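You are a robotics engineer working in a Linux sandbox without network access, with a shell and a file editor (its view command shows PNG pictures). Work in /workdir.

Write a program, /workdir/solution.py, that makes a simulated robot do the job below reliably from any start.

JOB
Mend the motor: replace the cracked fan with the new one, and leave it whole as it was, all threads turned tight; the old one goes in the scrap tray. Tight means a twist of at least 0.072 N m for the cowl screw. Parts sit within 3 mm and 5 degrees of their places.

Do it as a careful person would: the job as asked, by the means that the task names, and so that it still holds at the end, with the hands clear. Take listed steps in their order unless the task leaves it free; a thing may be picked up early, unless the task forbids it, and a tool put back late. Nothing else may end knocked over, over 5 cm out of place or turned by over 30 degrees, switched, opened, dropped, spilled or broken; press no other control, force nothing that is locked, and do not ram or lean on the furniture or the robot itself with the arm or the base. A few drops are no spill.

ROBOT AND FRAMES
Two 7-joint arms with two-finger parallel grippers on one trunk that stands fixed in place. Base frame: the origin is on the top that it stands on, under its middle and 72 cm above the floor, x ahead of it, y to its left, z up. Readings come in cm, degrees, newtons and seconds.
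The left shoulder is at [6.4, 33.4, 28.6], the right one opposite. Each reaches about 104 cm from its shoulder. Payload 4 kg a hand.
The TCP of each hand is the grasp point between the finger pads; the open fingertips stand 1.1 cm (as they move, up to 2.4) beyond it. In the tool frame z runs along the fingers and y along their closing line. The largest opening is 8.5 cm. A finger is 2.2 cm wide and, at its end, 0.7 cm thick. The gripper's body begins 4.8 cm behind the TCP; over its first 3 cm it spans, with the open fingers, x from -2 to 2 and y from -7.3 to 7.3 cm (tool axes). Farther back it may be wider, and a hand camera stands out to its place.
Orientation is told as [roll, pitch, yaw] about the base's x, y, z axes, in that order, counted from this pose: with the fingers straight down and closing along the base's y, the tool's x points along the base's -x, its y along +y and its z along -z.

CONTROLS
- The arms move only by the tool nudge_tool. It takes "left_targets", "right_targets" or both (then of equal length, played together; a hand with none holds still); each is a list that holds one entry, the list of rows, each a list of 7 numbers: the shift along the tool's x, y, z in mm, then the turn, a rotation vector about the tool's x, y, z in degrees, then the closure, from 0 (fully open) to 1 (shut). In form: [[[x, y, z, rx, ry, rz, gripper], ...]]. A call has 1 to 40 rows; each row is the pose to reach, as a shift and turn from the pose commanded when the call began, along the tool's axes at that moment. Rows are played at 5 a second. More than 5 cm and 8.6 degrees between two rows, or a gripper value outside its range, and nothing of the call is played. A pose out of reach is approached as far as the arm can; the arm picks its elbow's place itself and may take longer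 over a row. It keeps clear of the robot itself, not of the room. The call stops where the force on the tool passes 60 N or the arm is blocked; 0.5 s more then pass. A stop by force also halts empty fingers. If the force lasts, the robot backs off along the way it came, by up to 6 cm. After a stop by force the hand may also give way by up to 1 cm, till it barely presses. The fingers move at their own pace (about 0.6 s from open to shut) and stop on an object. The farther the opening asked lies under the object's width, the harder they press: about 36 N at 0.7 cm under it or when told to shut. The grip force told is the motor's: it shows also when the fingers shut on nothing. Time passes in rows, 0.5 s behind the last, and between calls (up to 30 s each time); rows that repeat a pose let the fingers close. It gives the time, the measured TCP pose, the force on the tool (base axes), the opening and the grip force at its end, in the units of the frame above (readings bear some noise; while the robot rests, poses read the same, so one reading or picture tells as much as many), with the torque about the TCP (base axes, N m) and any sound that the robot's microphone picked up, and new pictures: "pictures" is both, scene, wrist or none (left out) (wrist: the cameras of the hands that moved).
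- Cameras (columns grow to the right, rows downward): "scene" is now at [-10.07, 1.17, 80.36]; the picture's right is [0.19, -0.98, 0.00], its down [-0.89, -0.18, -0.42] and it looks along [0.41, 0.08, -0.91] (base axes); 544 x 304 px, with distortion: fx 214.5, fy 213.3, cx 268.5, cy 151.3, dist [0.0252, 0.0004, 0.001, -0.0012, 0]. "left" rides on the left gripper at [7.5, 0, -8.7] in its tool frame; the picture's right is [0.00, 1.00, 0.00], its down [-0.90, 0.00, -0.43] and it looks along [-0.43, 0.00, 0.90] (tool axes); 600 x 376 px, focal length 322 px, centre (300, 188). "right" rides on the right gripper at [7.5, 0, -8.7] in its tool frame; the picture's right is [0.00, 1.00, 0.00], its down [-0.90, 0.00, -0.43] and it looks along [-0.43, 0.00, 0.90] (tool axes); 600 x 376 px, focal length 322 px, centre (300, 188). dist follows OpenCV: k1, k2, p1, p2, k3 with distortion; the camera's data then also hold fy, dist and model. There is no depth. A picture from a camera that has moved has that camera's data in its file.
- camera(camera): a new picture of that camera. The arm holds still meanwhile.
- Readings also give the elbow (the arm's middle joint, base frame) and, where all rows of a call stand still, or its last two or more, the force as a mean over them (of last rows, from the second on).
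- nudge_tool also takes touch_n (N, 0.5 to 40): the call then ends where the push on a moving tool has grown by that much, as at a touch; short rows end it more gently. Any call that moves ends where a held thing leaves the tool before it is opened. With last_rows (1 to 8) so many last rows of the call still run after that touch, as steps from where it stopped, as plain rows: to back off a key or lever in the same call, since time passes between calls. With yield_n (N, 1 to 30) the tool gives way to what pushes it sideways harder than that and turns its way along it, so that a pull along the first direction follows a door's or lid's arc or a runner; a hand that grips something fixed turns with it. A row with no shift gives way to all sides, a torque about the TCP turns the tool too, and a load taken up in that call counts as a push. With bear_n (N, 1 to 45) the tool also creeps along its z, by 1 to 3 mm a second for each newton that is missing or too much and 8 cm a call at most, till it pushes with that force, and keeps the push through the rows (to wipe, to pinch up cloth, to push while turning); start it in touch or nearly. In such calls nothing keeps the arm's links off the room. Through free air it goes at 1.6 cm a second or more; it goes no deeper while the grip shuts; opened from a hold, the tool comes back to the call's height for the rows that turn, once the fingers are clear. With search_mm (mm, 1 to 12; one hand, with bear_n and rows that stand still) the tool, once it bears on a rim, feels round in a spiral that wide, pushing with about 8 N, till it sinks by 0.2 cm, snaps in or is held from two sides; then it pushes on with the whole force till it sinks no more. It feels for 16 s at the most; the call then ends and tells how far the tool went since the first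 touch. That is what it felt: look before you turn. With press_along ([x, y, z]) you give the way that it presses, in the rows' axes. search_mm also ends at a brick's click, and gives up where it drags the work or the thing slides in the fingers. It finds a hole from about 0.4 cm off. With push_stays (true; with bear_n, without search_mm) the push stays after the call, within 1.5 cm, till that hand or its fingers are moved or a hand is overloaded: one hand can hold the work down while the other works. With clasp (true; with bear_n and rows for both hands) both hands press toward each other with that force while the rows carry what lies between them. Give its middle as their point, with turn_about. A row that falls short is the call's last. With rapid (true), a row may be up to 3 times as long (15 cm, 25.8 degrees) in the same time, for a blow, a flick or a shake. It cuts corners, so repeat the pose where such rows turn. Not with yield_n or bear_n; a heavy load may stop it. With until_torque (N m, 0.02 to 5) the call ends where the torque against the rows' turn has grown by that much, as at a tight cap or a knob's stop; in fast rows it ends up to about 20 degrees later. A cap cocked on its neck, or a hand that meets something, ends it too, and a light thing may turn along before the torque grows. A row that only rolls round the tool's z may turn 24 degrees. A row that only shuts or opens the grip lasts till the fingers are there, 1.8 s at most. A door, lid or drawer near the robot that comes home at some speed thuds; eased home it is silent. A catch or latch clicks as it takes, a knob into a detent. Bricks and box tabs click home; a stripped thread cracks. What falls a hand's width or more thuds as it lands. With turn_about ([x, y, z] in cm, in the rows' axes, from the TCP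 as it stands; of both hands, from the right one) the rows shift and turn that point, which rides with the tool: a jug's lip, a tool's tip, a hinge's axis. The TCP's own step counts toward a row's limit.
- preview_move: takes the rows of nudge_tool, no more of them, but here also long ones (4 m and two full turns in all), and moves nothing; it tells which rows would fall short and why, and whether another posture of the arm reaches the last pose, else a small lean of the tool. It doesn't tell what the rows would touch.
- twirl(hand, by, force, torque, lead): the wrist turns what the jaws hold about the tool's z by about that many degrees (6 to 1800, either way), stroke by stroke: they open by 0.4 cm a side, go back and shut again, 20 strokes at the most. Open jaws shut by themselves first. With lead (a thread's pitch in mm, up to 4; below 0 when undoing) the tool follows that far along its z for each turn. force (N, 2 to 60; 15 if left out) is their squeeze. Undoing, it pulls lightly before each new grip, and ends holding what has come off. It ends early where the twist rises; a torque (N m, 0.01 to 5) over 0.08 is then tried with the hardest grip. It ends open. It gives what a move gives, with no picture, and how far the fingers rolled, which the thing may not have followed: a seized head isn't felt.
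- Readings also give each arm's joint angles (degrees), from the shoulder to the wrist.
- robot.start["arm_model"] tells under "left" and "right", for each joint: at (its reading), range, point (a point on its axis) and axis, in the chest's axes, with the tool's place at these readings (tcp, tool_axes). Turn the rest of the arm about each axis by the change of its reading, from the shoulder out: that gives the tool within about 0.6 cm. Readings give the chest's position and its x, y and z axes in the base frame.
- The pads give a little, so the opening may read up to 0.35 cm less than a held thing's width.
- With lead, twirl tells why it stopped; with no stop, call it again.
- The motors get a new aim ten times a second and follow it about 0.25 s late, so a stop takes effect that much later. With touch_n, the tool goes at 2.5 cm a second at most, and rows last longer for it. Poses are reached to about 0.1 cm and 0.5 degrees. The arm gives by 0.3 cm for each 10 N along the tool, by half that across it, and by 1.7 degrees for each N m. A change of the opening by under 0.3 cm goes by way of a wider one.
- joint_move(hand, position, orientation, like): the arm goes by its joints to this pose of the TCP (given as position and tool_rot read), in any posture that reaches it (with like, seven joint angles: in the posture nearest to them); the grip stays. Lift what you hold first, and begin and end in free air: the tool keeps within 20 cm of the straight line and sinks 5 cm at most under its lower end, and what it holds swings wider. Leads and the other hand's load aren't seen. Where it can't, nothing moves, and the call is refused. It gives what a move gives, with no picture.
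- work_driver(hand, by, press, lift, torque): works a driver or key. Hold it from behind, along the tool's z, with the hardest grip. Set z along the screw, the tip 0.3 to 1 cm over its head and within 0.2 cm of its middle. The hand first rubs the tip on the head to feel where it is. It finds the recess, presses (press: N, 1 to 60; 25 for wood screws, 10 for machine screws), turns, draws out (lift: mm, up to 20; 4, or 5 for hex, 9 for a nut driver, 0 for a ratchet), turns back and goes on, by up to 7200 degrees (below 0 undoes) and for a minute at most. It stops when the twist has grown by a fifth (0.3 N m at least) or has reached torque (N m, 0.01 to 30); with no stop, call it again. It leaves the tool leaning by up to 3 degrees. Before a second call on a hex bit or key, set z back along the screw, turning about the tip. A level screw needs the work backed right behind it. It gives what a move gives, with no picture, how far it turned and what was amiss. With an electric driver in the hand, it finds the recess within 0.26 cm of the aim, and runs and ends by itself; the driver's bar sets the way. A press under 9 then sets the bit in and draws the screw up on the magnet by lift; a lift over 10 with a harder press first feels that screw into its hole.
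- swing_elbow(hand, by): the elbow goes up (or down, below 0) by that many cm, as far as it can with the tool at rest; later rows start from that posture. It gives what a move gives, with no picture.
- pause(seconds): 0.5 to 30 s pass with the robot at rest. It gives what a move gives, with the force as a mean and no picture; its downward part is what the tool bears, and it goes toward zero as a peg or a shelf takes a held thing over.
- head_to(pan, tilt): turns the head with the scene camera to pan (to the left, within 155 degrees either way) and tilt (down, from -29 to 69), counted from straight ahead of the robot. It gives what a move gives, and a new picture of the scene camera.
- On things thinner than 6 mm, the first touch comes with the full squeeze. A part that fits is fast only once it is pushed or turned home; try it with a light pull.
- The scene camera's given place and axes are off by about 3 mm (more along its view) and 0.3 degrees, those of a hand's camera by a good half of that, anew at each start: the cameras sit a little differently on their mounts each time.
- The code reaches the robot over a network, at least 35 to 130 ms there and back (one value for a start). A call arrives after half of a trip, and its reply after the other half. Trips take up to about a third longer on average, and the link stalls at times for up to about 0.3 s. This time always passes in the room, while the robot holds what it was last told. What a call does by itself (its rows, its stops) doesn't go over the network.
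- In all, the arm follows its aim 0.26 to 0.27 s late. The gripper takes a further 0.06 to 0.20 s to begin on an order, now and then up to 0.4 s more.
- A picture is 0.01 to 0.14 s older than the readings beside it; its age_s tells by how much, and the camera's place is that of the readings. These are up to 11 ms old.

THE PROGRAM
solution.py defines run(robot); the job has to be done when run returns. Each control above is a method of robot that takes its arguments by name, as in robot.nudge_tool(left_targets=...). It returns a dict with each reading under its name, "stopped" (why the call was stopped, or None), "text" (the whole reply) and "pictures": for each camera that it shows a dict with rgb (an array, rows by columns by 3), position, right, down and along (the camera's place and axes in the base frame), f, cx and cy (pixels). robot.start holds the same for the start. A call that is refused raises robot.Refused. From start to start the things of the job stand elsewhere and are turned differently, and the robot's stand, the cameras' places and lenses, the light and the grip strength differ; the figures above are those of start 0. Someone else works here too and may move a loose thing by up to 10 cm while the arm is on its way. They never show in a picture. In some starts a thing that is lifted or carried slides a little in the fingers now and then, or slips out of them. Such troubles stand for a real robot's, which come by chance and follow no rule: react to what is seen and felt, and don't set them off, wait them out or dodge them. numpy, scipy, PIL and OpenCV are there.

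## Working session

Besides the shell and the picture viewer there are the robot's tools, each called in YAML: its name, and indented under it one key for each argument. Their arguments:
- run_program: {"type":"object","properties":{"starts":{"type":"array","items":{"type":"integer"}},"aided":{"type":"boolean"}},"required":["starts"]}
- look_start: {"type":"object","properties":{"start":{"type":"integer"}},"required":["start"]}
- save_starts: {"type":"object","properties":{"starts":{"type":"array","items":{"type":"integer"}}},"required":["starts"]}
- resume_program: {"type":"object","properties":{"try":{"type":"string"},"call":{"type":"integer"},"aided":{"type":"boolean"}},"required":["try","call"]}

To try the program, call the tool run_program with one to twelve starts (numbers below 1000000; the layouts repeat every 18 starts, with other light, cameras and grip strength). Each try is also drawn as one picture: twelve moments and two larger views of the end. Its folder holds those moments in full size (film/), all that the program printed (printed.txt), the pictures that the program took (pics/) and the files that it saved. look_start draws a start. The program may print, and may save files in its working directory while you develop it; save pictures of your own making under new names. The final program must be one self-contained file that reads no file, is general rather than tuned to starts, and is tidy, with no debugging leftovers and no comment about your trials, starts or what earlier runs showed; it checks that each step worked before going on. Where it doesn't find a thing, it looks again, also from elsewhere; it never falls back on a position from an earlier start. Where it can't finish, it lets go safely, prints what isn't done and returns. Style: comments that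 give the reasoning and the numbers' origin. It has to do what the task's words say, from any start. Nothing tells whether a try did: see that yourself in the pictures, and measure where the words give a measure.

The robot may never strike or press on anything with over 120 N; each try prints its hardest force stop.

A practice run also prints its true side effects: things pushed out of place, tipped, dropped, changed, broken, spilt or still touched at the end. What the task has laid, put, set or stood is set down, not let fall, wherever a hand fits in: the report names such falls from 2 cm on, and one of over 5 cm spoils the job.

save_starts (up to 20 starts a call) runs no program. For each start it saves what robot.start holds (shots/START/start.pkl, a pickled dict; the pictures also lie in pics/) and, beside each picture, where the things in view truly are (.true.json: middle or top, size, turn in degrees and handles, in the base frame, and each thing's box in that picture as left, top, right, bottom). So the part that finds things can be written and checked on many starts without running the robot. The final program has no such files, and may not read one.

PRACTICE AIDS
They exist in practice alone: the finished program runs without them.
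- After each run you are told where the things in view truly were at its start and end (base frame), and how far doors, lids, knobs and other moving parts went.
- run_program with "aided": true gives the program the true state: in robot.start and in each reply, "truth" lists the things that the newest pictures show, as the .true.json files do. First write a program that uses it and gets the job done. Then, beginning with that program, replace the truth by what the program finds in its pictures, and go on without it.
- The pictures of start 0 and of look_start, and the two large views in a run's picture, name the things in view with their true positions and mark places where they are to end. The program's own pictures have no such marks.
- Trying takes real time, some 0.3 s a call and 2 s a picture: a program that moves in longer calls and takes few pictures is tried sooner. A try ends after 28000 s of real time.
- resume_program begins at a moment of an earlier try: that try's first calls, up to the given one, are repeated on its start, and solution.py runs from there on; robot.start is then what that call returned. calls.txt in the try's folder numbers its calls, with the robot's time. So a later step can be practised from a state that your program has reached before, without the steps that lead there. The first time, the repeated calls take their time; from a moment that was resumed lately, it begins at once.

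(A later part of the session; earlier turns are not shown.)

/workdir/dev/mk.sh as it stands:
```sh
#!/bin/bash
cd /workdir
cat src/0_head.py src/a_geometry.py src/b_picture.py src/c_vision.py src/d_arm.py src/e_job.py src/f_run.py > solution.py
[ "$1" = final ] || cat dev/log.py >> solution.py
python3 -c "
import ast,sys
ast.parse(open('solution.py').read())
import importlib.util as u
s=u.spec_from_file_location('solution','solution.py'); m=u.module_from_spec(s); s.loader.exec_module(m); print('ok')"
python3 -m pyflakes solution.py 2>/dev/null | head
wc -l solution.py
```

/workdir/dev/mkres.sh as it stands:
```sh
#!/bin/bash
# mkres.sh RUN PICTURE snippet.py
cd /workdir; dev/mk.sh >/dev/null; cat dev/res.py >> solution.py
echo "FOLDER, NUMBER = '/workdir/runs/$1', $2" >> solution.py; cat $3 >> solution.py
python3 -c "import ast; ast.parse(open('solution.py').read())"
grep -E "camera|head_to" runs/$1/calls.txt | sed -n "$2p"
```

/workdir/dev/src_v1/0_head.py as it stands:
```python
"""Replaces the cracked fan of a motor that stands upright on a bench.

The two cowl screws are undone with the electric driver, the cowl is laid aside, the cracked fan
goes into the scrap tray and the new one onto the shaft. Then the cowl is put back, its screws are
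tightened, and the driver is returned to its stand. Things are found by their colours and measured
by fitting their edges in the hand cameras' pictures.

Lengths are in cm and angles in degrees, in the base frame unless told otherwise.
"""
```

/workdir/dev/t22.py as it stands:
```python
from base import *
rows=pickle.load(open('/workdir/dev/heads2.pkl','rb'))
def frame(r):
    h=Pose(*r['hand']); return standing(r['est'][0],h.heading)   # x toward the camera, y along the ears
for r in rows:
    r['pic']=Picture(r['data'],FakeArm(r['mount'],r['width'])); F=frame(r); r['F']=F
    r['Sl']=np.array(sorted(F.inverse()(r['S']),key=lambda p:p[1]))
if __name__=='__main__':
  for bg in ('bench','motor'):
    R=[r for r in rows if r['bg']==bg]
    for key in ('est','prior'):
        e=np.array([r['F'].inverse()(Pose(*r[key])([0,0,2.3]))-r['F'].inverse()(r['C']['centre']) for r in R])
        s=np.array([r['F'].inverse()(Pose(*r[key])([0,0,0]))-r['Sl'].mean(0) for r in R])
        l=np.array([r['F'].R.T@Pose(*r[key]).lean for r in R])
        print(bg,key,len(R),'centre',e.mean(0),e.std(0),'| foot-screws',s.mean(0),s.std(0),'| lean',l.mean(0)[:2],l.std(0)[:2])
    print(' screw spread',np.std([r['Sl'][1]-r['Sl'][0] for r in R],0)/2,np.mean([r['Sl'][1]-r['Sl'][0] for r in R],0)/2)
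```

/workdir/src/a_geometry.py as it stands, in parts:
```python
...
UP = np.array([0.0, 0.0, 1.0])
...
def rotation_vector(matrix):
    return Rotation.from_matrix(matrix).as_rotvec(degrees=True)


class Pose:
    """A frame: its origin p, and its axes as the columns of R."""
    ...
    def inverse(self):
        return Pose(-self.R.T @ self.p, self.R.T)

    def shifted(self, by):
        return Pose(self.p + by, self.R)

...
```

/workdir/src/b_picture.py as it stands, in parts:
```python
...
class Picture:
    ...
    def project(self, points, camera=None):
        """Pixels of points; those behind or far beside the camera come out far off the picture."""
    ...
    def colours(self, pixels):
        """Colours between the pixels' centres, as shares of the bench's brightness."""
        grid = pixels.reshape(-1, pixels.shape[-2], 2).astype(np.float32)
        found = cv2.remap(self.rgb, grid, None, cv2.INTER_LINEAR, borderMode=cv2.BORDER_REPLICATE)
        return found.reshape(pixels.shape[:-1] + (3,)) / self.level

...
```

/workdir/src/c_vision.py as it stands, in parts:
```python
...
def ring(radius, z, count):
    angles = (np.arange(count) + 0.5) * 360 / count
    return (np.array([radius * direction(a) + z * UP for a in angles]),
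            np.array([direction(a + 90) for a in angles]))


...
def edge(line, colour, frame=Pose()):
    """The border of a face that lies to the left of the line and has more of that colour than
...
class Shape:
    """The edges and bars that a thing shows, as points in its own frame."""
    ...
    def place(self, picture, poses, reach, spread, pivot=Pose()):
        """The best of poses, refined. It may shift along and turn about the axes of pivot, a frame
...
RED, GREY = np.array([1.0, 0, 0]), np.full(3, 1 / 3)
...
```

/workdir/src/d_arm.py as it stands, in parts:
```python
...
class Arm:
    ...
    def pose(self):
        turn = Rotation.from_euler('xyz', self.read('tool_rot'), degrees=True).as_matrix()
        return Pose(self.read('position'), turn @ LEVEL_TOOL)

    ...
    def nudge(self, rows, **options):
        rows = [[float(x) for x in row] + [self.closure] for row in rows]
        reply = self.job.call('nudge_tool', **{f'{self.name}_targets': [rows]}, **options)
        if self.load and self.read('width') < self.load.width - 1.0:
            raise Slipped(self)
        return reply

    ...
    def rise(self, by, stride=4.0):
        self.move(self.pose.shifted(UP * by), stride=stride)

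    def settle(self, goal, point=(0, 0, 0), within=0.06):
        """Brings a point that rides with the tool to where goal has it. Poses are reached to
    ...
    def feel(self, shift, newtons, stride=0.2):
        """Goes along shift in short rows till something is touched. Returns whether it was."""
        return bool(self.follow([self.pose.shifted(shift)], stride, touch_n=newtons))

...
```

```bash
cd /workdir; cat > dev/t23.py <<'E'
from t22 import *
st=np.arange(-0.3,0.301,0.025); G=np.stack(np.meshgrid(st,st,[0]),-1).reshape(-1,1,3)
def ratio(a,b,q,top,soft):
    def f(r,side):
        c=Pose(*r['est']); pic=r['pic']; base=np.array([side*5.8,0,top])
        I=[pic.colours(pic.project(c(base+G+ring(x,0,24)[0]))).mean(-1)+.02 for x in (a,b)]
        L=np.log(I[0]/I[1]); v=np.quantile(L,q,axis=1) if q else np.minimum(L,0.8).mean(1)
        w=np.maximum(v-(v.max()-soft),0); return c(base+(w@G[:,0])/w.sum()), v.max()
    return f
def edgefit(rad,top):
    H=Shape(edge(ring(rad,0,24),GREY))
    def f(r,side):
        p,s=H.place(r['pic'],[Pose(*r['est'])@Pose([side*5.8,0,top])],4,(0.3,0.3,0,0,0,0)); return p.p,s
    return f
M={'none':lambda r,s:(Pose(*r['est'])([s*5.8,0,.75]),1)}
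for top in (0.75,):
  for q,soft in ((0.2,0.15),(0.2,0.3),(0.4,0.2),(0,0.1)): M['ratio q%s s%s t%s'%(q,soft,top)]=ratio(.3,.52,q,top,soft)
  M['ratio .33 .5']=ratio(.33,.5,.2,top,.2)
  for rad in (0.4,0.44): M['edge %s %s'%(rad,top)]=edgefit(rad,top)
for name,f in M.items():
    E=[]
    for r in rows:
        P=np.array(sorted([r['F'].inverse()(f(r,s)[0]) for s in (1,-1)],key=lambda p:p[1])); E.append((P-r['Sl'])[:,:2])
    E=np.array(E); mid=E.mean(1); dif=(E[:,1]-E[:,0])/2
    print('%-26s mid %s %s max %.2f | dif %s %s'%(name,mid.mean(0),mid.std(0),np.linalg.norm(mid,axis=1).max(),dif.mean(0),dif.std(0)))
E
cd dev; python3 t23.py
```

```text
none                       mid [0.019 0.045] [0.082 0.085] max 0.25 | dif [ 0.01  -0.002] [0.046 0.031]
ratio q0.2 s0.15 t0.75     mid [-0.02   0.014] [0.058 0.036] max 0.18 | dif [0.003 0.046] [0.03  0.022]
ratio q0.2 s0.3 t0.75      mid [-0.019  0.015] [0.06  0.036] max 0.18 | dif [0.004 0.045] [0.029 0.022]
ratio q0.4 s0.2 t0.75      mid [0.001 0.012] [0.059 0.039] max 0.16 | dif [0.008 0.036] [0.036 0.025]
ratio q0 s0.1 t0.75        mid [-0.02   0.015] [0.058 0.035] max 0.17 | dif [0.004 0.045] [0.029 0.023]
ratio .33 .5               mid [-0.017  0.01 ] [0.055 0.036] max 0.17 | dif [0.007 0.034] [0.029 0.022]
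edge 0.4 0.75              mid [-0.015  0.011] [0.059 0.036] max 0.16 | dif [0.007 0.038] [0.029 0.022]
edge 0.44 0.75             mid [-0.025  0.018] [0.069 0.035] max 0.17 | dif [0.009 0.029] [0.032 0.025]
```

```bash
cd /workdir; cat > dev/s9.py <<'E'
def snippet(job, arm):
    import collections
    rng = np.random.default_rng(2); S = collections.defaultdict(list)
    home = arm.pose.shifted(UP * 4)
    for i in range(36):
        goal = home.shifted(np.r_[rng.uniform(-1, 1, 2), 0]); tip = [0, 0, 6.7]
        v = i % 3
        arm.settle(goal.shifted(UP * 2.7), tip); 
        if v == 0:
            arm.feel(-UP * 3.1, 4.0, 0.4)
        else:
            arm.feel(-UP * 2.7, 4.0, 0.4); arm.settle(goal, tip, within=0.04); S['settled'].append((arm.pose(tip) - goal(tip))[:2])
            arm.feel(-UP * 0.4, 4.0, (0.2, 0.07)[v - 1])
        S[v].append((arm.pose(tip) - goal(tip))[:2])
    for k in S: print('TRUE', k, np.mean(S[k], 0), np.std(S[k], 0), np.sort(np.linalg.norm(S[k], axis=1))[-4:])
E
dev/mkres.sh 024_start26 19 dev/s9.py
```

```text
82 171.9 s camera
```

resume_program:
  try: "024_start26"
  call: 82
  aided: true

```text
start 26: the program ran to its end; ended at 487 s after 287 calls; force stops 0; side effects: ret cowl is still touched; picture: runs/037_start26/film.png
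truly, at the start (base frame, cm): new fan middle [34.0, -2.7, 1.1], turned -106.0 degrees; fan cowl middle [44.5, 19.1, 14.7], turned 45.0 degrees; cowl screw middle [40.4, 15.0, 12.5], turned 45.0 degrees; cowl screw middle [48.6, 23.2, 12.5], turned 45.0 degrees; cracked fan middle [44.5, 19.1, 14.0], turned 45.0 degrees; scrap tray top [21.0, 23.5, 0.4], turned -60.0 degrees; electric cross screwdriver middle [58.6, 43.2, 15.9], turned 45.0 degrees; way bar (green end pushed in: it drives in; red: o middle [58.3, 43.5, 10.8], slid to -0.5 (shut -0.5, open 0.5); scrap tray middle [21.0, 23.5, 2.0], turned 30.0 degrees; leaflet middle [22.0, 57.2, 13.3], turned 46.0 degrees; electric cross screwdriver shaft middle [58.7, 43.2, 5.5], turned to -0.0 degrees (shut 0.0, open 360.0)
truly, at the end (base frame, cm): new fan middle [34.0, -2.7, 1.1], turned -106.0 degrees; fan cowl middle [44.7, 19.9, 23.4], turned 45.0 degrees; cowl screw middle [40.5, 15.8, 21.2], turned 79.0 degrees; cowl screw middle [48.7, 23.9, 21.2], turned 160.0 degrees; cracked fan middle [44.5, 19.1, 14.0], turned 45.0 degrees; scrap tray top [21.0, 23.5, 0.4], turned -60.0 degrees; electric cross screwdriver middle [58.5, 42.9, 15.9], turned 45.0 degrees; electric cross screwdriver shaft middle [58.7, 43.1, 5.5], turned to 8521.3 degrees (shut 0.0, open 360.0); scrap tray middle [21.0, 23.5, 2.0], turned 30.0 degrees
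truly, parts that move: way bar (green end pushed in: it drives in; red: o slides from -5 (shut) to 5 (open) mm: -5 at the start, -5 to -5 on the way, -5 at the end; electric cross screwdriver shaft turns from 0 (shut) to 360 (open) degrees: -0 at the start, -0 to 8521.3 on the way, 8521.3 at the end
TRUE 0 [0.01 0.02] [0.11 0.11] [0.16 0.21 0.22 0.25]
TRUE settled [0.01 0.  ] [0.03 0.04] [0.07 0.08 0.08 0.09]
TRUE 1 [-0.01  0.05] [0.07 0.08] [0.14 0.16 0.16 0.18]
TRUE 2 [ 0.01 -0.  ] [0.1  0.07] [0.15 0.19 0.2  0.22]
```

```bash
cd /workdir; cat > dev/s9.py <<'E'
def snippet(job, arm):
    arm.rise(4)
    arm.nudge([[0, 0, 5, 0, 0, 0]]); ref = arm.pose
    def e():
        m = ref.inverse() @ arm.pose
        return '%+.2f %+.2f %+.2f | %+.2f %+.2f | %s' % (*m.p, *m([0, 0, 6.7])[:2], np.round(rotation_vector(m.R), 2))
    for rep in range(2):
        for i in range(12):
            arm.nudge([[0, 0, 1, 0, 0, 0]]); print('E', rep, i, e())
        for i in range(3):
            arm.nudge([[0, 0, 0, 0, 0, 0]]); print('E zero', e())
        arm.nudge([[0, 0, -17, 0, 0, 0]]); arm.nudge([[0, 0, 5, 0, 0, 0]]); print('E back', e())
    for i in range(4):
        arm.nudge([[0, 0, 4 * k, 0, 0, 0] for k in (1, 2, 3)]); print('E long', e())
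        arm.nudge([[0, 0, -17, 0, 0, 0]]); arm.nudge([[0, 0, 5, 0, 0, 0]]); print('E back', e())
E
dev/mkres.sh 024_start26 19 dev/s9.py
```

```text
82 171.9 s camera
```

resume_program:
  try: "024_start26"
  call: 82
  aided: true

```text
start 26: the program ran to its end; ended at 215 s after 49 calls; force stops 0; side effects: ret cowl is still touched; picture: runs/038_start26/film.png
truly, at the start (base frame, cm): new fan middle [34.0, -2.7, 1.1], turned -106.0 degrees; fan cowl middle [44.5, 19.1, 14.7], turned 45.0 degrees; cowl screw middle [40.4, 15.0, 12.5], turned 45.0 degrees; cowl screw middle [48.6, 23.2, 12.5], turned 45.0 degrees; cracked fan middle [44.5, 19.1, 14.0], turned 45.0 degrees; scrap tray top [21.0, 23.5, 0.4], turned -60.0 degrees; electric cross screwdriver middle [58.6, 43.2, 15.9], turned 45.0 degrees; way bar (green end pushed in: it drives in; red: o middle [58.3, 43.5, 10.8], slid to -0.5 (shut -0.5, open 0.5); scrap tray middle [21.0, 23.5, 2.0], turned 30.0 degrees; leaflet middle [22.0, 57.2, 13.3], turned 46.0 degrees; electric cross screwdriver shaft middle [58.7, 43.2, 5.5], turned to -0.0 degrees (shut 0.0, open 360.0)
truly, at the end (base frame, cm): new fan middle [34.0, -2.7, 1.1], turned -106.0 degrees; fan cowl middle [44.7, 19.1, 23.2], turned 45.0 degrees; cowl screw middle [40.4, 15.0, 21.0], turned 80.0 degrees; cowl screw middle [48.6, 23.2, 21.0], turned 160.0 degrees; cracked fan middle [44.5, 19.1, 14.0], turned 45.0 degrees; scrap tray top [21.0, 23.5, 0.4], turned -60.0 degrees; electric cross screwdriver middle [58.5, 42.9, 15.9], turned 45.0 degrees; scrap tray middle [21.0, 23.5, 2.0], turned 30.0 degrees; electric cross screwdriver shaft middle [58.7, 43.1, 5.5], turned to 8521.3 degrees (shut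 0.0, open 360.0)
truly, parts that move: way bar (green end pushed in: it drives in; red: o slides from -5 (shut) to 5 (open) mm: -5 at the start, -5 to -5 on the way, -5 at the end; electric cross screwdriver shaft turns from 0 (shut) to 360 (open) degrees: -0 at the start, -0 to 8521.3 on the way, 8521.3 at the end
E back -0.02 -0.11 -0.00 | -0.02 -0.11 | [0. 0. 0.]
```

```bash
cd /workdir; grep -E "^E " runs/038_start26/log.txt
```

```text
E 0 0 +0.00 -0.00 +0.15 | +0.00 -0.00 | [0. 0. 0.]
E 0 1 -0.01 -0.01 +0.28 | -0.01 -0.01 | [0. 0. 0.]
E 0 2 -0.10 -0.10 +0.41 | -0.10 -0.10 | [0. 0. 0.]
E 0 3 -0.11 -0.06 +0.55 | -0.11 -0.06 | [0. 0. 0.]
E 0 4 -0.19 -0.16 +0.57 | -0.19 -0.16 | [0. 0. 0.]
E 0 5 -0.10 -0.10 +0.68 | -0.10 -0.10 | [0. 0. 0.]
E 0 6 -0.12 -0.07 +0.81 | -0.12 -0.07 | [0. 0. 0.]
E 0 7 -0.11 -0.07 +0.80 | -0.11 -0.07 | [0. 0. 0.]
E 0 8 -0.10 -0.09 +0.91 | -0.10 -0.09 | [0. 0. 0.]
E 0 9 -0.21 -0.17 +1.06 | -0.21 -0.17 | [0. 0. 0.]
E 0 10 -0.11 -0.09 +1.09 | -0.11 -0.09 | [0. 0. 0.]
E 0 11 -0.12 -0.08 +1.24 | -0.12 -0.08 | [0. 0. 0.]
E zero -0.12 -0.08 +1.22 | -0.12 -0.08 | [0. 0. 0.]
E zero -0.12 -0.08 +1.23 | -0.12 -0.08 | [0. 0. 0.]
E zero -0.12 -0.08 +1.23 | -0.12 -0.08 | [0. 0. 0.]
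E back -0.09 +0.02 +0.01 | -0.10 +0.02 | [ 0.  -0.1 -0. ]
E 1 0 -0.09 +0.02 +0.02 | -0.09 +0.02 | [0. 0. 0.]
E 1 1 -0.08 +0.03 +0.19 | -0.08 +0.03 | [0. 0. 0.]
E 1 2 -0.11 +0.02 +0.31 | -0.11 +0.02 | [0. 0. 0.]
E 1 3 -0.13 +0.03 +0.44 | -0.13 +0.03 | [0. 0. 0.]
E 1 4 -0.13 +0.03 +0.46 | -0.13 +0.03 | [0. 0. 0.]
E 1 5 -0.09 +0.02 +0.63 | -0.09 +0.02 | [0. 0. 0.]
E 1 6 -0.08 +0.01 +0.75 | -0.08 +0.01 | [0. 0. 0.]
E 1 7 -0.11 +0.01 +0.87 | -0.11 +0.01 | [0. 0. 0.]
E 1 8 -0.17 -0.00 +0.97 | -0.17 -0.00 | [0. 0. 0.]
E 1 9 -0.06 -0.07 +1.11 | -0.07 -0.07 | [ 0.  -0.1 -0. ]
E 1 10 -0.04 -0.05 +1.23 | -0.04 -0.05 | [0. 0. 0.]
E 1 11 -0.04 -0.05 +1.25 | -0.04 -0.05 | [0. 0. 0.]
E zero -0.05 -0.05 +1.28 | -0.05 -0.05 | [0. 0. 0.]
E zero -0.04 -0.06 +1.28 | -0.04 -0.06 | [0. 0. 0.]
E zero -0.04 -0.05 +1.28 | -0.04 -0.05 | [0. 0. 0.]
E back -0.08 -0.03 +0.03 | -0.08 -0.03 | [0. 0. 0.]
E long -0.14 -0.10 +1.18 | -0.15 -0.10 | [ 0.  -0.1 -0. ]
E back -0.03 -0.16 -0.11 | -0.03 -0.16 | [0. 0. 0.]
E long +0.03 -0.14 +1.25 | +0.03 -0.14 | [0. 0. 0.]
E back -0.11 -0.15 +0.06 | -0.11 -0.15 | [0. 0. 0.]
E long -0.08 -0.19 +1.26 | -0.08 -0.19 | [0. 0. 0.]
E back -0.01 -0.15 +0.12 | -0.02 -0.15 | [ 0.  -0.1 -0. ]
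E long -0.08 -0.21 +1.25 | -0.08 -0.21 | [0. 0. 0.]
E back -0.02 -0.11 -0.00 | -0.02 -0.11 | [0. 0. 0.]
```

```bash
cd /workdir; ls; ls dev src; wc -l src/*; cat dev/mk.sh dev/mkres.sh dev/ed.py
```

```text
dev
pics
runs
shots
solution.py
src
start0
v
dev:
base.py
bundle.py
cal.pkl
crop.py
ed.py
geo.py
heads.pkl
heads2.pkl
kin.py
lib0.py
log.py
lr.sh
m1.py
m2.py
m3.py
mk.sh
mkres.sh
odd.py
old_aided_solution.py
p.py
pk.py
res.py
s1.py
s2.py
s3.py
s4.py
s5.py
s6.py
s7.py
s8.py
s9.py
shapes.py
sheet.py
src_v1
stub.py
t1.py
t10.py
t11.py
t12.py
t13.py
t14.py
t15.py
t16.py
t17.py
t18.py
t19.py
t2.py
t20.py
t21.py
t22.py
t23.py
t3.py
t4.py
t5.py
t6.py
t7.py
t8.py
t9.py
v1.py
v2.py
v3.py
v4.py
v5.py
v6.py
v7.py
v8.py
v9.py

src:
0_head.py
a_geometry.py
b_picture.py
c_vision.py
d_arm.py
e_job.py
f_run.py
    9 src/0_head.py
  100 src/a_geometry.py
  143 src/b_picture.py
  327 src/c_vision.py
  221 src/d_arm.py
  625 src/e_job.py
   19 src/f_run.py
 1444 total
#!/bin/bash
cd /workdir
cat src/0_head.py src/a_geometry.py src/b_picture.py src/c_vision.py src/d_arm.py src/e_job.py src/f_run.py > solution.py
[ "$1" = final ] || cat dev/log.py >> solution.py
python3 -c "
import ast,sys
ast.parse(open('solution.py').read())
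import importlib.util as u
s=u.spec_from_file_location('solution','solution.py'); m=u.module_from_spec(s); s.loader.exec_module(m); print('ok')"
python3 -m pyflakes solution.py 2>/dev/null | head
wc -l solution.py
#!/bin/bash
# mkres.sh RUN PICTURE snippet.py
cd /workdir; dev/mk.sh >/dev/null; cat dev/res.py >> solution.py
echo "FOLDER, NUMBER = '/workdir/runs/$1', $2" >> solution.py; cat $3 >> solution.py
python3 -c "import ast; ast.parse(open('solution.py').read())"
grep -E "camera|head_to" runs/$1/calls.txt | sed -n "$2p"
def sub(p, old, new):
    s=open(p).read(); assert s.count(old)==1,(p,old,s.count(old)); open(p,'w').write(s.replace(old,new))
def between(p,a,b,new):
    s=open(p).read(); i=s.index(a); j=s.index(b,i); open(p,'w').write(s[:i]+new+s[j:])
A,B,C,D,E,F=('/workdir/src/%s.py'%n for n in ('a_geometry','b_picture','c_vision','d_arm','e_job','f_run'))
```

```bash
cd /workdir; cat src/0_head* src/a_geometry.py src/b_picture.py
```

```text
"""Replaces the cracked fan of a motor that stands upright on a bench.

The two cowl screws are undone with the electric driver, the cowl is laid aside, the cracked fan
goes into the scrap tray and the new one onto the shaft. Then the cowl is put back, its screws are
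tightened, and the driver is returned to its stand. Things are found by their colours and measured
by fitting their edges in the hand cameras' pictures.

Lengths are in cm and angles in degrees, in the base frame unless told otherwise.
"""
import cv2
import numpy as np
from scipy.ndimage import maximum_filter1d
from scipy.optimize import least_squares
from scipy.spatial.transform import Rotation

# ------------------------------------------------------------------------------------ geometry

UP = np.array([0.0, 0.0, 1.0])


class Trouble(Exception):
    """A step that can't be made to work."""


class Stuck(Trouble):
    """A part that should be loose doesn't come off."""


class Slipped(Exception):
    """What an arm carried has left its fingers."""

    def __init__(self, arm):
        super().__init__(f'the {arm.load.name} slipped out of the fingers')
        self.arm = arm


def wrap(angle, period=360.0):
    return (angle + period / 2) % period - period / 2


def direction(angle):
    return np.array([np.cos(np.radians(angle)), np.sin(np.radians(angle)), 0.0])


def angle_of(vector):
    return np.degrees(np.arctan2(vector[..., 1], vector[..., 0]))


def apart(a, b):
    """Distance as seen from above."""
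    return np.linalg.norm(np.asarray(a)[..., :2] - np.asarray(b)[..., :2], axis=-1)


def rotation(vector):
    return Rotation.from_rotvec(vector, degrees=True).as_matrix()


def rotation_vector(matrix):
    return Rotation.from_matrix(matrix).as_rotvec(degrees=True)


class Pose:
    """A frame: its origin p, and its axes as the columns of R."""

    def __init__(self, p=(0, 0, 0), R=np.eye(3)):
        self.p, self.R = np.array(p, float), np.array(R, float)

    def __call__(self, points):
        return np.asarray(points, float) @ self.R.T + self.p

    def __matmul__(self, other):
        return Pose(self(other.p), self.R @ other.R)

    def inverse(self):
        return Pose(-self.R.T @ self.p, self.R.T)

    def shifted(self, by):
        return Pose(self.p + by, self.R)

    def changed(self, by):
        """Shifted by by[:3] along its own axes and turned by by[3:] about them."""
        return self @ Pose(by[:3], rotation(by[3:]))

    @property
    def lean(self):
        """Rotation vector that tips the vertical onto the z axis, be that up or down."""
        axis = np.cross(UP, self.R[:, 2] * np.sign(self.R[2, 2]))
        size = np.linalg.norm(axis)
        return axis * np.degrees(np.arcsin(min(size, 1))) / max(size, 1e-9)

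    @property
    def tilt(self):
        return np.linalg.norm(self.lean)

    @property
    def heading(self):
        """Where the x axis points once the lean is taken out. A hand's camera is on that side."""
        return angle_of(rotation(-self.lean) @ self.R[:, 0])


def standing(p, heading):
    """Frame of a thing that stands upright."""
    return Pose(p, rotation(UP * heading))


def hanging(p, heading, lean=(0, 0, 0)):
    """Frame of a hand with its fingers down."""
    return Pose(p, rotation(lean) @ rotation(UP * heading) @ np.diag([1.0, -1.0, -1.0]))


# ------------------------------------------------------------------------------------ pictures

# Colours are told apart in the plane of log(R/G) and log(B/G), where light and shade drop out
# and a camera's cast is a shift by 0.1 at most: hue range in degrees, least distance from grey.
HUES = {'green': (185, 232, 0.2), 'blue': (100, 152, 0.35), 'red': (-18, 14, 0.5),
        'orange': (-66, -18, 0.27)}


class Picture:
    """A picture with its camera's place. For a hand camera, that is put right by the error of
    its mount, as far as the arm knows it by now."""

    def __init__(self, data, arm=None):
        self.arm = arm
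        # The fingertips are about 13 cm from the lens, so each cm of opening frees 12 px a side.
        self.gap = 12.0 * arm.read('width') if arm else np.inf
        self.rgb = cv2.GaussianBlur(data['rgb'].astype(np.float32), (0, 0), 0.6)
        self.given = Pose(data['position'], np.array([data['right'], data['down'], data['along']]).T)
        self.focal = np.array([data['f'], data.get('fy', data['f'])])
        self.centre = np.array([data['cx'], data['cy']])
        self.dist = np.array(data.get('dist', np.zeros(5)), float)
        red, green, blue = np.moveaxis(self.rgb + 4, 2, 0)
        a, b = np.log(red / green), np.log(blue / green)
        hue, strength = np.degrees(np.arctan2(b, a)), np.hypot(a, b)
        self.masks = {name: ((hue - low) % 360 < high - low) & (strength > least)
                      for name, (low, high, least) in HUES.items()}
        # Black and white are judged against the bench, which takes the exposure out.
        bench = self.masks['green']
        self.level = np.median(green[bench] if bench.sum() > 2000 else green)
        self.masks['white'] = (strength < 0.25) & (red > 0.8 * self.level)
        self.masks['dark'] = np.maximum(red, green) < 0.75 * self.level

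    @property
    def camera(self):
        return self.given.changed(self.arm.mount) if self.arm else self.given

    def project(self, points, camera=None):
        """Pixels of points; those behind or far beside the camera come out far off the picture."""
        local = (camera or self.camera).inverse()(points)
        x, y = np.moveaxis(local[..., :2] / np.maximum(local[..., 2:], 1e-3), -1, 0)
        r2 = np.minimum(x * x + y * y, 3.0)
        k1, k2, p1, p2, k3 = self.dist
        scale = 1 + r2 * (k1 + r2 * (k2 + r2 * k3))
        bent = np.stack([x * scale + 2 * p1 * x * y + p2 * (r2 + 2 * x * x),
                         y * scale + 2 * p2 * x * y + p1 * (r2 + 2 * y * y)], -1)
        return np.where(r2[..., None] < 3.0, bent * self.focal + self.centre, -1e4)

    def sees(self, pixels, margin=2):
        """Whether pixels lie in the picture and are not behind the hand's own fingers, which
        fill its lower part except for the gap between them."""
        rows, columns = self.rgb.shape[:2]
        x, y = pixels[..., 0], pixels[..., 1]
        inside = (x >= margin) & (x < columns - margin) & (y >= margin) & (y < rows - margin)
        return inside & ((y < 0.56 * rows) | (np.abs(x - self.centre[0]) < self.gap))

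    def colours(self, pixels):
        """Colours between the pixels' centres, as shares of the bench's brightness."""
        grid = pixels.reshape(-1, pixels.shape[-2], 2).astype(np.float32)
        found = cv2.remap(self.rgb, grid, None, cv2.INTER_LINEAR, borderMode=cv2.BORDER_REPLICATE)
        return found.reshape(pixels.shape[:-1] + (3,)) / self.level

    def shows(self, colour, pixels):
        mask = self.masks[colour]
        x = np.clip(np.rint(pixels[..., 0]).astype(int), 0, mask.shape[1] - 1)
        y = np.clip(np.rint(pixels[..., 1]).astype(int), 0, mask.shape[0] - 1)
        return mask[y, x]


TRAY_HEIGHT = 4.0


class Bench:
    """Map of the bench in 1 cm cells: where it is bare, and how high things stand on it."""

    UNKNOWN_HEIGHT = 27.0       # as high as the tallest thing here, the standing leaflet

    def __init__(self):
        x, y = np.meshgrid(np.arange(-60.0, 111), np.arange(-105.0, 106), indexing='ij')
        self.cells = np.stack([x, y, 0 * x], -1)
        self.bare = np.zeros(x.shape, bool)
        self.red = np.zeros(x.shape, bool)      # only the tray is red
        self.steepness = np.zeros(x.shape)
        self.things = {}        # name: (place, radius, height) of what has been recognised

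    def add(self, picture):
        """The steepest view of a cell decides, as it is the least hidden and can't look in under
        anything. Older views count for a little less, as things may be moved."""
        pixels = picture.project(self.cells)
        rays = self.cells - picture.camera.p
        steepness = -rays[..., 2] / np.linalg.norm(rays, axis=-1)
        # The scene camera has the arms in its way, so it only fills in.
        steepness *= 1.0 if picture.arm else 0.6
        bare = picture.shows('green', pixels)
        self.steepness *= 0.995
        better = picture.sees(pixels) & (steepness > self.steepness) & (bare | bool(picture.arm))
        self.bare[better], self.steepness[better] = bare[better], steepness[better]
        self.red[better] = picture.shows('red', pixels)[better]

    def forget(self, name):
        """A thing has been taken. If it stood on the bench itself, that is bare there now."""
        place, radius, _ = self.things.pop(name)
        if place[2] < 0.2:
            self.bare |= (apart(self.cells, place) < radius + 0.5) & ~self.red

    def heights(self):
        """What is not bare counts as tall, unless it is a known thing or lies off the bench."""
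        taken = (~self.bare & ~self.red).astype(np.uint8)
        _, labels, stats, _ = cv2.connectedComponentsWithStats(self.bare.astype(np.uint8))
        outline = np.zeros_like(taken)
        if len(stats) > 1:
            largest = (labels == 1 + stats[1:, cv2.CC_STAT_AREA].argmax()).astype(np.uint8)
            cv2.fillConvexPoly(outline, cv2.convexHull(cv2.findNonZero(largest)), 1)
        taken &= cv2.erode(outline, np.ones((7, 7)))
        for place, radius, height in self.things.values():
            taken[apart(self.cells, place) < radius + 0.3 * height] = 0     # with what it hides
        heights = self.UNKNOWN_HEIGHT * cv2.morphologyEx(taken, cv2.MORPH_OPEN, np.ones((5, 5)))
        heights[self.red] = np.maximum(heights[self.red], TRAY_HEIGHT)
        for place, radius, height in self.things.values():
            near = apart(self.cells, place) < radius
            heights[near] = np.maximum(heights[near], height)
        return heights

    def back(self, front):
        """The way across the bench toward its back, given a place near its front edge."""
        bare = self.cells[self.bare & (apart(self.cells, front) < 45)]
        middle, (length, width), angle = cv2.minAreaRect(bare[:, :2].astype(np.float32))
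        across = direction(angle + 90 * (length > width))
        return across * np.sign((np.r_[middle, 0] - front) @ across)

    def index(self, points):
        cell = np.rint(np.asarray(points)[..., :2] - self.cells[0, 0, :2]).astype(int)
        return tuple(np.moveaxis(np.clip(cell, 0, np.array(self.bare.shape) - 1), -1, 0))

    def room(self, taken):
        """Each cell's distance from the nearest taken one."""
        return cv2.distanceTransform((~taken).astype(np.uint8), cv2.DIST_L2, cv2.DIST_MASK_PRECISE)

    def tops(self, points, radius):
        """For each point, how high things stand within radius of it."""
        heights = self.heights()
        return np.array([heights[apart(self.cells, p) <= radius].max(initial=0) for p in points])
```

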